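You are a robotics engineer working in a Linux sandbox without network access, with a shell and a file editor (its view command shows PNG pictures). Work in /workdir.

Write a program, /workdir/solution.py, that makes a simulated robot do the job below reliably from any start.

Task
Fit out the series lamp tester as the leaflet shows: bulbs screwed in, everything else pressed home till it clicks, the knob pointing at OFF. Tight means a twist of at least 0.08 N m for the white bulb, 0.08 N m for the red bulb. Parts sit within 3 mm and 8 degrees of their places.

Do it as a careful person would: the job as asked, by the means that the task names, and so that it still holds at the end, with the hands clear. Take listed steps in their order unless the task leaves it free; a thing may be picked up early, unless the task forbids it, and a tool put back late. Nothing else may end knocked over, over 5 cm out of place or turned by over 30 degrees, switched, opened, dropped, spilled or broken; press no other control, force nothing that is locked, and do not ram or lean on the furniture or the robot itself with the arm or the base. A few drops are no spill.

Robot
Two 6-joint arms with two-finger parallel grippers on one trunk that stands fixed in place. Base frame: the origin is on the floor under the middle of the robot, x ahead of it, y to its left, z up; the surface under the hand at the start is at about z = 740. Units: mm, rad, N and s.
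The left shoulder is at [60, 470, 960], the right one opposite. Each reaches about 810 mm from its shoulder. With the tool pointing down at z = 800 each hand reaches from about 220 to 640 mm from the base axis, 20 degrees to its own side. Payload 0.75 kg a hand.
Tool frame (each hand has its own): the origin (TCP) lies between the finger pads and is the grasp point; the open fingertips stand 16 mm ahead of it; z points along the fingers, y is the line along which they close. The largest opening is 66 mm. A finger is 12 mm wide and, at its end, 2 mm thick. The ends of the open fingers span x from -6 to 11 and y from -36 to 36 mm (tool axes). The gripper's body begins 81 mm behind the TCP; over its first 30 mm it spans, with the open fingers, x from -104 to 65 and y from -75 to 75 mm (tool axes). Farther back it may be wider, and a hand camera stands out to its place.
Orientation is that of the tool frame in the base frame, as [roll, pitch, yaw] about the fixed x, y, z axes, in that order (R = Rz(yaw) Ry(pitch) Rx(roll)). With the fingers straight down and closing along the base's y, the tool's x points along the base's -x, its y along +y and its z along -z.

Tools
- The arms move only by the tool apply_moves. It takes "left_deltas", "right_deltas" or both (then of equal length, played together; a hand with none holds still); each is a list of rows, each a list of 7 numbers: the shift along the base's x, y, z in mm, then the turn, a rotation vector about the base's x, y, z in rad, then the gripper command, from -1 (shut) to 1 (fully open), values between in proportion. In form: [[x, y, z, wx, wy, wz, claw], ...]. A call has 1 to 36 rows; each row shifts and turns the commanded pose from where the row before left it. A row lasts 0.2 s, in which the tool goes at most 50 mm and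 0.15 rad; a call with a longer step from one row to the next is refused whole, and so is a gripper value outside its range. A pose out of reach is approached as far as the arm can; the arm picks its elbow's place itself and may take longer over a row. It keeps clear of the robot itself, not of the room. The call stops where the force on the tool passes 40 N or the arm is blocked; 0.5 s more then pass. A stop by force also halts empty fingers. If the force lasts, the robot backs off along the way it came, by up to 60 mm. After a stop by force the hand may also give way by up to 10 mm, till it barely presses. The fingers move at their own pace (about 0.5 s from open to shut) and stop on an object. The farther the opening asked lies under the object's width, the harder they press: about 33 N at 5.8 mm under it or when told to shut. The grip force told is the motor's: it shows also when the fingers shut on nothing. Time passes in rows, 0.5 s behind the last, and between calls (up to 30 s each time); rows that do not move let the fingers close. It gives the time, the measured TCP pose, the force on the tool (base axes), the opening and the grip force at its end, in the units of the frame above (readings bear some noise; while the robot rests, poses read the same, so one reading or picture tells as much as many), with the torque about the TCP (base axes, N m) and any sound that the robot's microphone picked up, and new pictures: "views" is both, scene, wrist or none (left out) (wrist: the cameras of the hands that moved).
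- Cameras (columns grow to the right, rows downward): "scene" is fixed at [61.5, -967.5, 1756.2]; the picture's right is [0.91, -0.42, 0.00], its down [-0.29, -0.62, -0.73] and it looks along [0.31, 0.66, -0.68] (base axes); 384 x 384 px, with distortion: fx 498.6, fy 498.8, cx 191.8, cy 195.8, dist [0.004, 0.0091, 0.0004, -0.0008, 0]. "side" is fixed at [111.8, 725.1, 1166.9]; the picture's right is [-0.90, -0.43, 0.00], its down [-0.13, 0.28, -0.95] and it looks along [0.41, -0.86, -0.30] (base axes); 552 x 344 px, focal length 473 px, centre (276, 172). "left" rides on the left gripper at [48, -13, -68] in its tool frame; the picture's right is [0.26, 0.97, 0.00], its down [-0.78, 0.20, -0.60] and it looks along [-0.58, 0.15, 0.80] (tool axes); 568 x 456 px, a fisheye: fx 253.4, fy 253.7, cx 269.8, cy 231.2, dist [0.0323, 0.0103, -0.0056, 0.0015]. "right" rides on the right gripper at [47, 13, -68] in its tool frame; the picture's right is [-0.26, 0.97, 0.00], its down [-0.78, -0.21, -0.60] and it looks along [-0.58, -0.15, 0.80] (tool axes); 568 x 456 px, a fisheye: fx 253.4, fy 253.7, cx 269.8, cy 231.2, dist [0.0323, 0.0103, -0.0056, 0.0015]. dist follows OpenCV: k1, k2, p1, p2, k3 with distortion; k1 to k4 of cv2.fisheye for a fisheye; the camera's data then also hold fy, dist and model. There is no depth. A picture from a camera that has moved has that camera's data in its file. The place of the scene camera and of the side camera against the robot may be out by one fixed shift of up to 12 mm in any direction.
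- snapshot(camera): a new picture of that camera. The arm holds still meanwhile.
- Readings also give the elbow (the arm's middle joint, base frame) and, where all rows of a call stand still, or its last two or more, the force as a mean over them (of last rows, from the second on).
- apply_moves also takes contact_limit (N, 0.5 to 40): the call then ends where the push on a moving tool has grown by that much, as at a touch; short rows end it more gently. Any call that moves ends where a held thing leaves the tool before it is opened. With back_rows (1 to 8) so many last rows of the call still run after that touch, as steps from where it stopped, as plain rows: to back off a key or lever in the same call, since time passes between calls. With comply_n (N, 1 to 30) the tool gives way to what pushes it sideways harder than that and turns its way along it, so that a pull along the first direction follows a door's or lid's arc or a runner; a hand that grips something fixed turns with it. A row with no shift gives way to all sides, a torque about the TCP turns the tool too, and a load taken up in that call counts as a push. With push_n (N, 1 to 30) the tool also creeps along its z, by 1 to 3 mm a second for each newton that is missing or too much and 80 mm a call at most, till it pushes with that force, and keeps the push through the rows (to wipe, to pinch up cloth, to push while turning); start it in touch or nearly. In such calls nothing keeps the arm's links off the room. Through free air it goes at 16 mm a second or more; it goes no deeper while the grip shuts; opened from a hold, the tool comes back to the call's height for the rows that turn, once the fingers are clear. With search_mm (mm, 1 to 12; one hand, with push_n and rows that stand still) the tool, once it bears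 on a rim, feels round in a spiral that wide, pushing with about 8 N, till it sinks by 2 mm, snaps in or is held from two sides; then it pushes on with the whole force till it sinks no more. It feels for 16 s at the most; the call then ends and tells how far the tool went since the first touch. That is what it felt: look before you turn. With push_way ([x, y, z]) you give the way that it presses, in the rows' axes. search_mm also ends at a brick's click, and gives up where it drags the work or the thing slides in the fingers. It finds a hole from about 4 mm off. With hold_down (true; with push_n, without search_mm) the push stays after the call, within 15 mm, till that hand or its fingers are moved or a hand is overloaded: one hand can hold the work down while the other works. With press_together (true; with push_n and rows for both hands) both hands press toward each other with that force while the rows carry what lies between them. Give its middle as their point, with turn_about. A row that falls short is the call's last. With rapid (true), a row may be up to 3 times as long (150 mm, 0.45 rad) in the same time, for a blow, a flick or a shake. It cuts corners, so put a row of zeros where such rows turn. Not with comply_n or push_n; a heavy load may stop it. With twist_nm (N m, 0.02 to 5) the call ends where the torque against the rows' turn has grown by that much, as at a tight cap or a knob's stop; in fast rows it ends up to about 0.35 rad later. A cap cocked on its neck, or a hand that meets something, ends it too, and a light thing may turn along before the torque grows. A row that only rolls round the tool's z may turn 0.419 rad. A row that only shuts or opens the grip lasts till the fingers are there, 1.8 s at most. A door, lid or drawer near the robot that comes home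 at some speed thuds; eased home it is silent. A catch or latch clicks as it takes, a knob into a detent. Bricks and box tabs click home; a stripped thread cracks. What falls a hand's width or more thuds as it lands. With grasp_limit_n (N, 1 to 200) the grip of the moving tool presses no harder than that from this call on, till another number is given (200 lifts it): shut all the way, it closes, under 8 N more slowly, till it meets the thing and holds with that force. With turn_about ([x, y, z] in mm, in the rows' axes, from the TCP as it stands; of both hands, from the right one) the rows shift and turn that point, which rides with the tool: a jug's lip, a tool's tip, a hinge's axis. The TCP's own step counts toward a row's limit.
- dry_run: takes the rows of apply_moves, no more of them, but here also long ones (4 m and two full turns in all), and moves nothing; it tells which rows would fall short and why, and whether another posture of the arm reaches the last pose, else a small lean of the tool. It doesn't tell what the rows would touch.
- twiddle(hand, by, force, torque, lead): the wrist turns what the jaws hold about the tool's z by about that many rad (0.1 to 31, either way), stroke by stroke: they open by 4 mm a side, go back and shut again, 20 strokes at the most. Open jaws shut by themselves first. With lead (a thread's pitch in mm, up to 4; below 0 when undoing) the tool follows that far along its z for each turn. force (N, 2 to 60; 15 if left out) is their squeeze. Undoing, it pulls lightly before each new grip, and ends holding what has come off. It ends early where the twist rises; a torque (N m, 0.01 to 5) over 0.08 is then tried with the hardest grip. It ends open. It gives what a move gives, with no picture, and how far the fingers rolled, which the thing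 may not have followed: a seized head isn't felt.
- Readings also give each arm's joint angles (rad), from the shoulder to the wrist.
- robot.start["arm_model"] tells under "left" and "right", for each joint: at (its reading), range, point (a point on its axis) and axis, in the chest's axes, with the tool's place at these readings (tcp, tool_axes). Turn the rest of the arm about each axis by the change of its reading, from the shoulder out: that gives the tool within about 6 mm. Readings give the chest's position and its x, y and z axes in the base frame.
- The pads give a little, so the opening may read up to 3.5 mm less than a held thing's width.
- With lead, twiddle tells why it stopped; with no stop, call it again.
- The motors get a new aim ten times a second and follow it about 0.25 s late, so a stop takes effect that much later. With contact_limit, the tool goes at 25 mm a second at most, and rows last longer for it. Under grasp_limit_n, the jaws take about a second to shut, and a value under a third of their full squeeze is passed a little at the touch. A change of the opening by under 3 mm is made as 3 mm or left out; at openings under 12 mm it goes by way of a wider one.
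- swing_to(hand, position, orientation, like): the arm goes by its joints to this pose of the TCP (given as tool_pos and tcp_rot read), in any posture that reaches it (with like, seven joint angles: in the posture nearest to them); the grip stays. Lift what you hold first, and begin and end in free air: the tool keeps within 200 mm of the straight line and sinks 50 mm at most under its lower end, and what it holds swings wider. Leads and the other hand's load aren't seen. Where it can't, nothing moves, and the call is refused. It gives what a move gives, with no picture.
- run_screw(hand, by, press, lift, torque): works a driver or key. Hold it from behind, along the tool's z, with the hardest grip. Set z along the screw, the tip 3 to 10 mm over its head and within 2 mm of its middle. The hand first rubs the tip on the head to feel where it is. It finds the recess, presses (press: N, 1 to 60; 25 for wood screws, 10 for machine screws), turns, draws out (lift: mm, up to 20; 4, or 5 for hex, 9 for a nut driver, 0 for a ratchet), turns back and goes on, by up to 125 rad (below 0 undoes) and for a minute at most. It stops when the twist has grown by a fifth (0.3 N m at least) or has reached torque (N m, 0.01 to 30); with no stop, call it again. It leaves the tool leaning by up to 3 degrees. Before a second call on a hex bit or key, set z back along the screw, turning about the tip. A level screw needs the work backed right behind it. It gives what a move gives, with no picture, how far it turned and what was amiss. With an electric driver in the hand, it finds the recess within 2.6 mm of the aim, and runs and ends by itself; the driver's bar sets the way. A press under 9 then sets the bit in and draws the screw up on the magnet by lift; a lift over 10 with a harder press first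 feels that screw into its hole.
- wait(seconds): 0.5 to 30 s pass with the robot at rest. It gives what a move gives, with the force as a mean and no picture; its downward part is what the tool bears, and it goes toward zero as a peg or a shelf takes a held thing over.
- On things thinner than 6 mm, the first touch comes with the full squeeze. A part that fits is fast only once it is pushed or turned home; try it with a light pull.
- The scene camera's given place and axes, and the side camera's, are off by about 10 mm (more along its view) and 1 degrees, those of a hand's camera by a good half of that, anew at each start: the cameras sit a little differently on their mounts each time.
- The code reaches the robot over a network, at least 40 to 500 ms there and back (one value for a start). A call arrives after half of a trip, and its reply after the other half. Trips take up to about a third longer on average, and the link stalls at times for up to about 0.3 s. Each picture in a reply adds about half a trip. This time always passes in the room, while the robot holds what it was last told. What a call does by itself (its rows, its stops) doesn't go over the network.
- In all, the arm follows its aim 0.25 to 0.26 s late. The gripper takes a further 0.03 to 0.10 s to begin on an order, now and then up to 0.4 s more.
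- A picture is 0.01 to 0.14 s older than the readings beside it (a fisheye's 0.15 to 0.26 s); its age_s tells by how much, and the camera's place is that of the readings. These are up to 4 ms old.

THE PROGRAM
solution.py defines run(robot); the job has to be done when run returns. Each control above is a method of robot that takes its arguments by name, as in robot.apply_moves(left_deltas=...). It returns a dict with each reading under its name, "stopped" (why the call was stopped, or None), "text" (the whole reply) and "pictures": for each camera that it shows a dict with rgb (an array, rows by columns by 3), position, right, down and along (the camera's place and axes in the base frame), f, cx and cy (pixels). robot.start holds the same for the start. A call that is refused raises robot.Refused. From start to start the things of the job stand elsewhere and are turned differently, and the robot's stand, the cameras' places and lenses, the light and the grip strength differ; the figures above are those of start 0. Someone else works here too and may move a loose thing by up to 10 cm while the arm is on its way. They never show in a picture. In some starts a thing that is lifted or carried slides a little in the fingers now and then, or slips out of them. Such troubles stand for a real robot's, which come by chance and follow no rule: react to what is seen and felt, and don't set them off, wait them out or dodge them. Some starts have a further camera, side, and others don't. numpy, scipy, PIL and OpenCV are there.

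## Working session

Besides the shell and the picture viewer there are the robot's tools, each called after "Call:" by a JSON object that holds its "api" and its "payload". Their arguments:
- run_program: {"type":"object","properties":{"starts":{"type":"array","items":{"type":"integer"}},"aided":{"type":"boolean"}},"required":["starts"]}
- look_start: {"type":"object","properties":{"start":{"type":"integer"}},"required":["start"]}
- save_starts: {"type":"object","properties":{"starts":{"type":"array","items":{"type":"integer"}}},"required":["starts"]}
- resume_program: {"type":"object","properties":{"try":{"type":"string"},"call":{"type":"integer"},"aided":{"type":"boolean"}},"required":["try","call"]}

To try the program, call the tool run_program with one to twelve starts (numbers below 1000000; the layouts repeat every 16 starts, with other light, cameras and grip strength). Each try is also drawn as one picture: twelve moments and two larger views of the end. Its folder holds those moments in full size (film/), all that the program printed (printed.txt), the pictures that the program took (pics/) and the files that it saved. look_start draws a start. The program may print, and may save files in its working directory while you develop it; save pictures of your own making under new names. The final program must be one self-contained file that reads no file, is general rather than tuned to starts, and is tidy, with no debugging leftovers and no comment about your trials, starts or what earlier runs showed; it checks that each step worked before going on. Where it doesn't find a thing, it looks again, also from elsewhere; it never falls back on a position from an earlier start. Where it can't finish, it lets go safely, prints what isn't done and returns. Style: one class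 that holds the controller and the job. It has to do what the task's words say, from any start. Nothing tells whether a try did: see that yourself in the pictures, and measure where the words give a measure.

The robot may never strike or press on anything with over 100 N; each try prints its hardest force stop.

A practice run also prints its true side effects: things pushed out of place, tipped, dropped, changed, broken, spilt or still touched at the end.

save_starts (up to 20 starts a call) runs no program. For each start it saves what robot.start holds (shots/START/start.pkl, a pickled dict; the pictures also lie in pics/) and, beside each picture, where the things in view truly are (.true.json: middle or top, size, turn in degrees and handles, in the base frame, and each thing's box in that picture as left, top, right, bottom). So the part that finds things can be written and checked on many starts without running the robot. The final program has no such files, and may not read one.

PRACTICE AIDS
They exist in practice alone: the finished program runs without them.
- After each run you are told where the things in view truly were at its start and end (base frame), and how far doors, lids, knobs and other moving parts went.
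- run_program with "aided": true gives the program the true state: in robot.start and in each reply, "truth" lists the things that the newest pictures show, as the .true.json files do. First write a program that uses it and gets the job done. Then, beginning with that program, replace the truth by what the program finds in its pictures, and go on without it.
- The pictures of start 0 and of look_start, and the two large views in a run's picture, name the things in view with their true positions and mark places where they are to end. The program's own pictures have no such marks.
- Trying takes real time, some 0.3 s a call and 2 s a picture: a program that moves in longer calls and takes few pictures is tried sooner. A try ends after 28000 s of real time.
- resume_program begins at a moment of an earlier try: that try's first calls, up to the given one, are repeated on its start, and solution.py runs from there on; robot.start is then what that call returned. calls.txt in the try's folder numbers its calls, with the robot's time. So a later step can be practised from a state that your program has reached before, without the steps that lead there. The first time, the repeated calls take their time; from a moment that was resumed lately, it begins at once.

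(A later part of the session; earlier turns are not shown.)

Call:
{"api": "run_program", "payload": {"starts": [116,117,118,119,120,121,122,155]}}

```text
start 116: the program ran to its end; ended at 1726 s after 844 calls; force stops 0; side effects: none; picture: runs/052_start116/film.png
truly, at the start (base frame, mm): white bulb middle [595.0, 302.0, 768.0], turned 135.0 degrees; red bulb middle [590.0, 368.0, 768.0], turned 165.0 degrees; china fuse carrier middle [680.0, -227.0, 760.0], turned 4.0 degrees; china fuse carrier middle [711.0, -288.0, 752.0], turned 16.0 degrees; yellow test capacitor middle [367.0, 241.0, 753.0], turned 18.0 degrees; blue test capacitor middle [492.0, 297.0, 764.0], turned -100.0 degrees; green test capacitor middle [417.0, 385.0, 762.0], turned 130.0 degrees; black shorting link middle [641.0, -272.0, 768.0], turned 65.0 degrees; black shorting link middle [487.0, -344.0, 751.0], turned -98.0 degrees; black shorting link middle [433.0, -268.0, 755.0], turned 141.0 degrees; regulator knob middle [547.0, -315.0, 758.0], turned -109.0 degrees; orange neon lens middle [475.0, -296.0, 757.0], turned -102.0 degrees; series lamp tester middle [560.0, 35.0, 782.0], turned -90.0 degrees; tester job board middle [560.0, 35.0, 753.0], turned -90.0 degrees
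truly, at the end (base frame, mm): white bulb middle [610.0, 150.0, 831.0], turned 97.0 degrees; red bulb middle [611.0, 75.0, 831.0], turned 104.0 degrees; china fuse carrier middle [609.0, -10.0, 810.0], turned 90.0 degrees; china fuse carrier middle [609.0, -80.0, 810.0], turned -90.0 degrees; yellow test capacitor middle [513.0, 160.0, 815.0], turned -67.0 degrees; blue test capacitor middle [514.0, 110.0, 815.0], turned -156.0 degrees; green test capacitor middle [514.0, 55.0, 815.0], turned -46.0 degrees; black shorting link middle [547.0, -10.0, 810.0], turned 90.0 degrees; black shorting link middle [477.0, -10.0, 810.0], turned 90.0 degrees; black shorting link middle [512.0, -10.0, 810.0], turned 90.0 degrees; regulator knob middle [504.0, -83.0, 802.0], turned -90.0 degrees; orange neon lens middle [563.0, 32.0, 801.0], turned -39.0 degrees; blue work t-shirt middle [527.0, -462.0, 784.0], its own corners (two of the hem, then the upper outer ends) [[433.0, -470.0, 743.0], [537.0, -444.0, 742.0], [446.0, -587.0, 752.0], [459.0, -403.0, 741.0]], the middle of its top edge [636.0, -494.0, 744.0], 12% lying open
The tester is fitted out.

start 117: the program ran to its end; ended at 1678 s after 757 calls; force stops 0; side effects: none; picture: runs/052_start117/film.png
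truly, at the start (base frame, mm): white bulb middle [585.0, 160.0, 786.0], turned -90.0 degrees; red bulb middle [546.0, 232.0, 769.0], turned 93.0 degrees; china fuse carrier middle [602.0, -425.0, 760.0], turned -110.0 degrees; china fuse carrier middle [395.0, -399.0, 760.0], turned -170.0 degrees; yellow test capacitor middle [344.0, 167.0, 752.0], turned 47.0 degrees; blue test capacitor middle [272.0, 294.0, 755.0], turned -178.0 degrees; green test capacitor middle [344.0, 105.0, 757.0], turned -35.0 degrees; black shorting link middle [561.0, -325.0, 755.0], turned -106.0 degrees; black shorting link middle [377.0, -338.0, 753.0], turned -10.0 degrees; black shorting link middle [472.0, -347.0, 755.0], turned 0.0 degrees; regulator knob middle [450.0, -436.0, 754.0], turned 148.0 degrees; orange neon lens middle [446.0, -379.0, 757.0], turned 147.0 degrees; series lamp tester middle [510.0, -65.0, 782.0], turned -90.0 degrees; tester job board middle [510.0, -65.0, 753.0], turned -90.0 degrees
truly, at the end (base frame, mm): white bulb middle [558.0, 53.0, 831.0], turned -59.0 degrees; red bulb middle [560.0, -22.0, 831.0], turned 14.0 degrees; china fuse carrier middle [559.0, -107.0, 810.0], turned -89.0 degrees; china fuse carrier middle [560.0, -177.0, 810.0], turned -89.0 degrees; yellow test capacitor middle [461.0, 61.0, 815.0], turned 59.0 degrees; blue test capacitor middle [462.0, 12.0, 815.0], turned 125.0 degrees; green test capacitor middle [463.0, -43.0, 815.0], turned 140.0 degrees; black shorting link middle [427.0, -109.0, 810.0], turned 90.0 degrees; black shorting link middle [462.0, -108.0, 810.0], turned 92.0 degrees; black shorting link middle [497.0, -108.0, 810.0], turned 90.0 degrees; regulator knob middle [455.0, -182.0, 802.0],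 turned -86.0 degrees; orange neon lens middle [512.0, -66.0, 801.0], turned 34.0 degrees; blue work t-shirt middle [477.0, -562.0, 784.0], its own corners (two of the hem, then the upper outer ends) [[383.0, -570.0, 743.0], [487.0, -544.0, 742.0], [396.0, -687.0, 752.0], [409.0, -503.0, 741.0]], the middle of its top edge [586.0, -594.0, 744.0], 12% lying open
The tester is fitted out.

start 118: the program ran to its end; ended at 1682 s after 763 calls; force stops 0; side effects: none; picture: runs/052_start118/film.png
truly, at the start (base frame, mm): white bulb middle [631.0, 248.0, 769.0], turned -173.0 degrees; red bulb middle [688.0, 331.0, 765.0], turned 14.0 degrees; china fuse carrier middle [705.0, -246.0, 752.0], turned 12.0 degrees; china fuse carrier middle [596.0, -351.0, 760.0], turned -124.0 degrees; yellow test capacitor middle [361.0, 129.0, 752.0], turned 46.0 degrees; blue test capacitor middle [384.0, 223.0, 755.0], turned -147.0 degrees; green test capacitor middle [426.0, 374.0, 757.0], turned -15.0 degrees; black shorting link middle [527.0, -274.0, 755.0], turned -124.0 degrees; black shorting link middle [715.0, -341.0, 746.0], turned -104.0 degrees; black shorting link middle [460.0, -368.0, 755.0], turned 113.0 degrees; regulator knob middle [571.0, -279.0, 758.0], turned 86.0 degrees; orange neon lens middle [460.0, -287.0, 757.0], turned 6.0 degrees; dark running coil middle [515.0, -720.0, 774.0], turned 0.0 degrees; dark running coil middle [515.0, -820.0, 774.0], turned 0.0 degrees; bright starting coil middle [515.0, -870.0, 774.0], turned 0.0 degrees; bright starting coil middle [585.0, -720.0, 774.0], turned 0.0 degrees
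truly, at the end (base frame, mm): white bulb middle [604.0, 105.0, 831.0], turned 69.0 degrees; red bulb middle [607.0, 30.0, 831.0], turned 146.0 degrees; china fuse carrier middle [611.0, -125.0, 810.0], turned -88.0 degrees; china fuse carrier middle [608.0, -55.0, 810.0], turned -88.0 degrees; yellow test capacitor middle [507.0, 112.0, 815.0], turned 71.0 degrees; blue test capacitor middle [509.0, 62.0, 815.0], turned 93.0 degrees; green test capacitor middle [511.0, 7.0, 815.0], turned 76.0 degrees; black shorting link middle [511.0, -58.0, 810.0], turned 92.0 degrees; black shorting link middle [476.0, -59.0, 810.0], turned 93.0 degrees; black shorting link middle [546.0, -57.0, 811.0], turned 91.0 degrees; regulator knob middle [505.0, -131.0, 802.0], turned -88.0 degrees; orange neon lens middle [560.0, -14.0, 801.0], turned 28.0 degrees; blue work t-shirt middle [527.0, -512.0, 784.0], its own corners (two of the hem, then the upper outer ends) [[433.0, -520.0, 743.0], [537.0, -494.0, 742.0], [446.0, -637.0, 752.0], [459.0, -453.0, 741.0]], the middle of its top edge [636.0, -544.0, 744.0], 12% lying open
The tester is fitted out.

start 119: the program ran to its end; ended at 1982 s after 870 calls; force stops 0; side effects: none; picture: runs/052_start119/film.png
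truly, at the start (base frame, mm): white bulb middle [635.0, 210.0, 786.0], turned -90.0 degrees; red bulb middle [601.0, 313.0, 769.0], turned -100.0 degrees; china fuse carrier middle [617.0, -362.0, 760.0], turned -119.0 degrees; china fuse carrier middle [671.0, -271.0, 760.0], turned 6.0 degrees; yellow test capacitor middle [487.0, 420.0, 753.0], turned 42.0 degrees; blue test capacitor middle [406.0, 137.0, 755.0], turned -165.0 degrees; green test capacitor middle [541.0, 203.0, 766.0], turned -129.0 degrees; black shorting link middle [527.0, -280.0, 755.0], turned 121.0 degrees; black shorting link middle [426.0, -312.0, 750.0], turned -87.0 degrees; black shorting link middle [443.0, -365.0, 755.0], turned 9.0 degrees; regulator knob middle [501.0, -318.0, 758.0], turned -172.0 degrees; orange neon lens middle [696.0, -360.0, 748.0], turned -43.0 degrees; series lamp tester middle [560.0, -15.0, 782.0], turned -90.0 degrees; tester job board middle [560.0, -15.0, 753.0], turned -90.0 degrees; blue work t-shirt middle [527.0, -512.0, 784.0], its own corners (two of the hem, then the upper outer ends) [[433.0, -520.0, 743.0], [537.0, -494.0, 742.0], [446.0, -637.0, 752.0], [459.0, -453.0, 741.0]], the middle of its top edge [636.0, -544.0, 744.0], 12% lying open
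truly, at the end (base frame, mm): white bulb middle [607.0, 103.0, 831.0], turned -147.0 degrees; red bulb middle [609.0, 28.0, 831.0], turned 37.0 degrees; china fuse carrier middle [610.0, -127.0, 810.0], turned -89.0 degrees; china fuse carrier middle [609.0, -57.0, 810.0], turned 91.0 degrees; yellow test capacitor middle [510.0, 112.0, 815.0], turned 75.0 degrees; blue test capacitor middle [511.0, 61.0, 815.0], turned 167.0 degrees; green test capacitor middle [513.0, 6.0, 815.0], turned 176.0 degrees; black shorting link middle [512.0, -59.0, 810.0], turned 90.0 degrees; black shorting link middle [547.0, -58.0, 810.0], turned 91.0 degrees; black shorting link middle [477.0, -59.0, 810.0], turned 92.0 degrees; regulator knob middle [505.0, -132.0, 802.0], turned -89.0 degrees; orange neon lens middle [562.0, -16.0, 801.0], turned 9.0 degrees; blue work t-shirt middle [527.0, -512.0, 784.0], its own corners (two of the hem, then the upper outer ends) [[433.0, -520.0, 743.0], [537.0, -494.0, 742.0], [446.0, -637.0, 752.0], [459.0, -453.0, 741.0]], the middle of its top edge [636.0, -544.0, 744.0], 12% lying open
The tester is fitted out.

start 120: the program ran to its end; ended at 1699 s after 838 calls; force stops 0; side effects: none; picture: runs/052_start120/film.png
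truly, at the start (base frame, mm): white bulb middle [609.0, 261.0, 769.0], turned -27.0 degrees; red bulb middle [699.0, 239.0, 762.0], turned -65.0 degrees; china fuse carrier middle [573.0, -261.0, 760.0], turned 162.0 degrees; china fuse carrier middle [493.0, -286.0, 760.0], turned -102.0 degrees; yellow test capacitor middle [445.0, 232.0, 761.0], turned 68.0 degrees; blue test capacitor middle [387.0, 202.0, 755.0], turned -178.0 degrees; green test capacitor middle [383.0, 128.0, 757.0], turned 108.0 degrees; black shorting link middle [512.0, -361.0, 755.0], turned 0.0 degrees; black shorting link middle [711.0, -321.0, 746.0], turned -84.0 degrees; black shorting link middle [681.0, -379.0, 755.0], turned 22.0 degrees; regulator knob middle [426.0, -339.0, 755.0], turned -71.0 degrees; orange neon lens middle [436.0, -268.0, 757.0], turned 91.0 degrees; series lamp tester middle [560.0, -15.0, 782.0], turned -90.0 degrees; tester job board middle [560.0, -15.0, 753.0], turned -90.0 degrees
truly, at the end (base frame, mm): white bulb middle [609.0, 104.0, 831.0], turned 44.0 degrees; red bulb middle [611.0, 29.0, 831.0], turned -103.0 degrees; china fuse carrier middle [612.0, -126.0, 810.0], turned -89.0 degrees; china fuse carrier middle [611.0, -56.0, 810.0], turned 91.0 degrees; yellow test capacitor middle [512.0, 112.0, 815.0], turned 74.0 degrees; blue test capacitor middle [513.0, 62.0, 815.0], turned 168.0 degrees; green test capacitor middle [514.0, 7.0, 815.0], turned -41.0 degrees; black shorting link middle [548.0, -57.0, 810.0], turned 92.0 degrees; black shorting link middle [513.0, -58.0, 810.0], turned 91.0 degrees; black shorting link middle [478.0, -59.0, 810.0], turned 90.0 degrees; regulator knob middle [507.0, -131.0, 802.0], turned -89.0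 degrees; orange neon lens middle [564.0, -15.0, 801.0], turned 138.0 degrees; blue work t-shirt middle [527.0, -512.0, 782.0], its own corners (two of the hem, then the upper outer ends) [[434.0, -520.0, 742.0], [537.0, -494.0, 742.0], [447.0, -637.0, 752.0], [459.0, -453.0, 741.0]], the middle of its top edge [636.0, -543.0, 744.0], 12% lying open
The tester is fitted out.

start 121: the program ran to its end; ended at 1959 s after 849 calls; force stops 0; side effects: none; picture: runs/052_start121/film.png
truly, at the start (base frame, mm): white bulb middle [723.0, 283.0, 760.0], turned 70.0 degrees; red bulb middle [635.0, 290.0, 786.0], turned -90.0 degrees; china fuse carrier middle [598.0, -279.0, 760.0], turned -88.0 degrees; china fuse carrier middle [683.0, -308.0, 760.0], turned -1.0 degrees; yellow test capacitor middle [357.0, 329.0, 753.0], turned 20.0 degrees; blue test capacitor middle [291.0, 206.0, 755.0], turned 23.0 degrees; green test capacitor middle [341.0, 59.0, 758.0], turned 36.0 degrees; black shorting link middle [431.0, -261.0, 755.0], turned 109.0 degrees; black shorting link middle [490.0, -309.0, 755.0], turned 38.0 degrees; black shorting link middle [466.0, -392.0, 751.0], turned 107.0 degrees; regulator knob middle [527.0, -366.0, 758.0], turned -59.0 degrees; orange neon lens middle [625.0, -362.0, 757.0], turned 64.0 degrees; series lamp tester middle [560.0, -15.0, 782.0], turned -90.0 degrees; tester job board middle [560.0, -15.0, 753.0], turned -90.0 degrees; blue work t-shirt middle [527.0, -512.0, 784.0], its own corners (two of the hem, then the upper outer ends) [[433.0, -520.0, 743.0], [537.0, -494.0, 742.0], [446.0, -637.0, 752.0], [459.0, -453.0, 741.0]], the middle of its top edge [636.0, -544.0, 744.0], 12% lying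 open
truly, at the end (base frame, mm): white bulb middle [609.0, 102.0, 831.0], turned -159.0 degrees; red bulb middle [610.0, 27.0, 831.0], turned -154.0 degrees; china fuse carrier middle [610.0, -58.0, 810.0], turned -89.0 degrees; china fuse carrier middle [611.0, -128.0, 810.0], turned -89.0 degrees; yellow test capacitor middle [511.0, 111.0, 815.0], turned 2.0 degrees; blue test capacitor middle [512.0, 61.0, 815.0], turned -55.0 degrees; green test capacitor middle [513.0, 6.0, 815.0], turned -144.0 degrees; black shorting link middle [547.0, -59.0, 810.0], turned 90.0 degrees; black shorting link middle [512.0, -59.0, 810.0], turned 91.0 degrees; black shorting link middle [477.0, -60.0, 810.0], turned 92.0 degrees; regulator knob middle [506.0, -132.0, 802.0], turned -89.0 degrees; orange neon lens middle [563.0, -16.0, 801.0], turned 101.0 degrees; blue work t-shirt middle [525.0, -510.0, 779.0], its own corners (two of the hem, then the upper outer ends) [[433.0, -520.0, 742.0], [538.0, -494.0, 742.0], [447.0, -638.0, 752.0], [459.0, -453.0, 741.0]], the middle of its top edge [636.0, -544.0, 744.0], 12% lying open
The tester is fitted out.

start 122: the program ran to its end; ended at 1686 s after 790 calls; force stops 0; side effects: none; picture: runs/052_start122/film.png
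truly, at the start (base frame, mm): white bulb middle [690.0, 140.0, 760.0], turned 120.0 degrees; red bulb middle [585.0, 240.0, 786.0], turned -90.0 degrees; china fuse carrier middle [461.0, -428.0, 760.0], turned -90.0 degrees; china fuse carrier middle [578.0, -434.0, 758.0], turned -90.0 degrees; yellow test capacitor middle [468.0, 174.0, 761.0], turned 24.0 degrees; blue test capacitor middle [359.0, 127.0, 755.0], turned 71.0 degrees; green test capacitor middle [337.0, 241.0, 757.0], turned -54.0 degrees; black shorting link middle [362.0, -337.0, 746.0], turned 162.0 degrees; black shorting link middle [514.0, -291.0, 770.0], turned 98.0 degrees; black shorting link middle [410.0, -290.0, 770.0], turned -90.0 degrees; regulator knob middle [485.0, -370.0, 758.0], turned -90.0 degrees; orange neon lens middle [540.0, -346.0, 757.0], turned -142.0 degrees; series lamp tester middle [510.0, -65.0, 782.0], turned -90.0 degrees; tester job board middle [510.0, -65.0, 753.0], turned -90.0 degrees; blue work t-shirt middle [477.0, -562.0, 784.0], its own corners (two of the hem, then the upper outer ends) [[383.0, -570.0, 743.0], [487.0, -544.0, 742.0], [396.0, -687.0, 752.0], [409.0, -503.0, 741.0]], the middle of its top edge [586.0, -594.0, 744.0], 12% lying open
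truly, at the end (base frame, mm): white bulb middle [556.0, 54.0, 831.0], turned 30.0 degrees; red bulb middle [558.0, -21.0, 831.0], turned -94.0 degrees; china fuse carrier middle [560.0, -176.0, 810.0], turned -89.0 degrees; china fuse carrier middle [559.0, -106.0, 810.0], turned -89.0 degrees; yellow test capacitor middle [459.0, 61.0, 815.0], turned 69.0 degrees; blue test capacitor middle [460.0, 11.0, 815.0], turned 147.0 degrees; green test capacitor middle [462.0, -44.0, 815.0], turned 77.0 degrees; black shorting link middle [426.0, -110.0, 810.0], turned 91.0 degrees; black shorting link middle [461.0, -109.0, 810.0], turned 91.0 degrees; black shorting link middle [496.0, -108.0, 810.0], turned -88.0 degrees; regulator knob middle [455.0, -182.0, 802.0], turned -87.0 degrees; orange neon lens middle [511.0, -66.0, 801.0], turned -144.0 degrees; blue work t-shirt middle [477.0, -562.0, 784.0], its own corners (two of the hem, then the upper outer ends) [[383.0, -570.0, 743.0], [487.0, -544.0, 742.0], [396.0, -687.0, 752.0], [409.0, -503.0, 741.0]], the middle of its top edge [586.0, -594.0, 744.0], 12% lying open
The tester is fitted out.

start 155: the program ran to its end; ended at 2212 s after 926 calls; force stops 0; side effects: none; picture: runs/052_start155/film.png
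truly, at the start (base frame, mm): white bulb middle [574.0, 332.0, 768.0], turned 177.0 degrees; red bulb middle [749.0, 302.0, 760.0], turned 106.0 degrees; china fuse carrier middle [630.0, -140.0, 768.0], turned -90.0 degrees; china fuse carrier middle [473.0, -165.0, 774.0], turned 115.0 degrees; yellow test capacitor middle [368.0, 448.0, 753.0], turned -36.0 degrees; blue test capacitor middle [486.0, 330.0, 764.0], turned -107.0 degrees; green test capacitor middle [324.0, 482.0, 758.0], turned -10.0 degrees; black shorting link middle [453.0, -257.0, 755.0], turned 7.0 degrees; black shorting link middle [655.0, -246.0, 755.0], turned 87.0 degrees; black shorting link middle [445.0, -182.0, 755.0], turned 24.0 degrees; regulator knob middle [583.0, -248.0, 758.0], turned -40.0 degrees; orange neon lens middle [638.0, -286.0, 748.0], turned 165.0 degrees; series lamp tester middle [560.0, 85.0, 782.0], turned -90.0 degrees; tester job board middle [560.0, 85.0, 753.0], turned -90.0 degrees
truly, at the end (base frame, mm): white bulb middle [609.0, 201.0, 831.0], turned -15.0 degrees; red bulb middle [610.0, 126.0, 831.0], turned 81.0 degrees; china fuse carrier middle [610.0, 41.0, 810.0], turned -89.0 degrees; china fuse carrier middle [611.0, -29.0, 810.0], turned -89.0 degrees; yellow test capacitor middle [511.0, 210.0, 815.0], turned 26.0 degrees; blue test capacitor middle [512.0, 160.0, 815.0], turned 69.0 degrees; green test capacitor middle [513.0, 105.0, 815.0], turned 86.0 degrees; black shorting link middle [547.0, 40.0, 810.0], turned 91.0 degrees; black shorting link middle [477.0, 39.0, 810.0], turned 92.0 degrees; black shorting link middle [512.0, 40.0, 810.0], turned 90.0 degrees; regulator knob middle [505.0, -33.0, 802.0], turned -91.0 degrees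; orange neon lens middle [563.0, 83.0, 801.0], turned 75.0 degrees; blue work t-shirt middle [527.0, -412.0, 784.0], its own corners (two of the hem, then the upper outer ends) [[433.0, -420.0, 743.0], [537.0, -394.0, 742.0], [446.0, -537.0, 752.0], [459.0, -353.0, 741.0]], the middle of its top edge [636.0, -444.0, 744.0], 12% lying open
The tester is fitted out.
```

View /workdir/runs/052_start118/film.png

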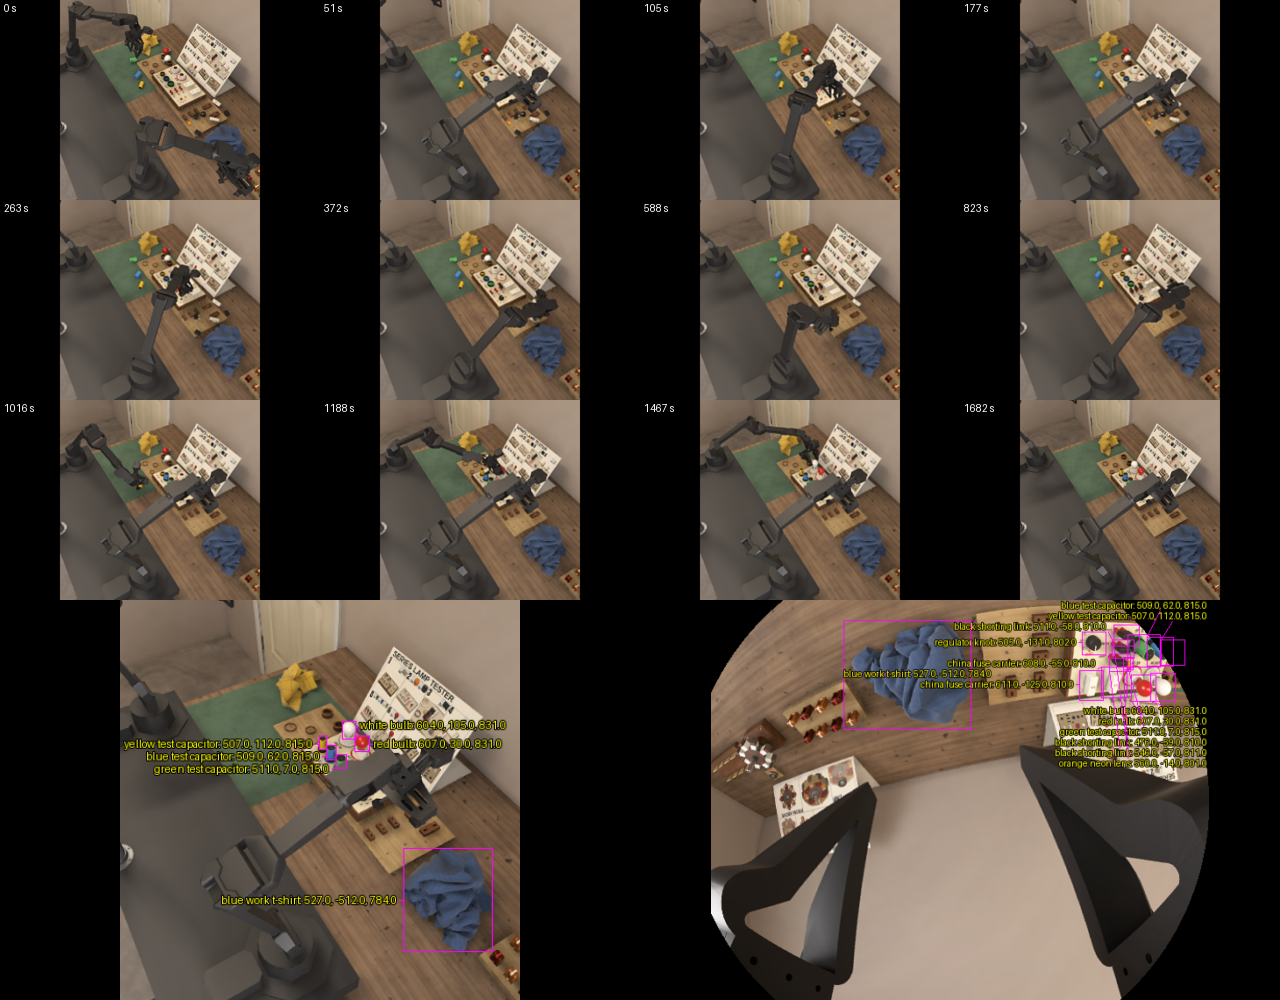

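```bash
cd /workdir && for r in runs/047_* runs/048_* runs/051_* runs/052_*; do cmp -s solution.py $r/solution.py && cat $r/printed.txt; done | sort | uniq -c; grep -nE "open\(|pickle|truth|#DBG|import " solution.py
```

```text
     32 The tester is fitted out.
6:from contextlib import suppress
7:from typing import NamedTuple
9:import cv2
10:import numpy as np
11:from scipy import ndimage
12:from scipy.spatial.transform import Rotation
```

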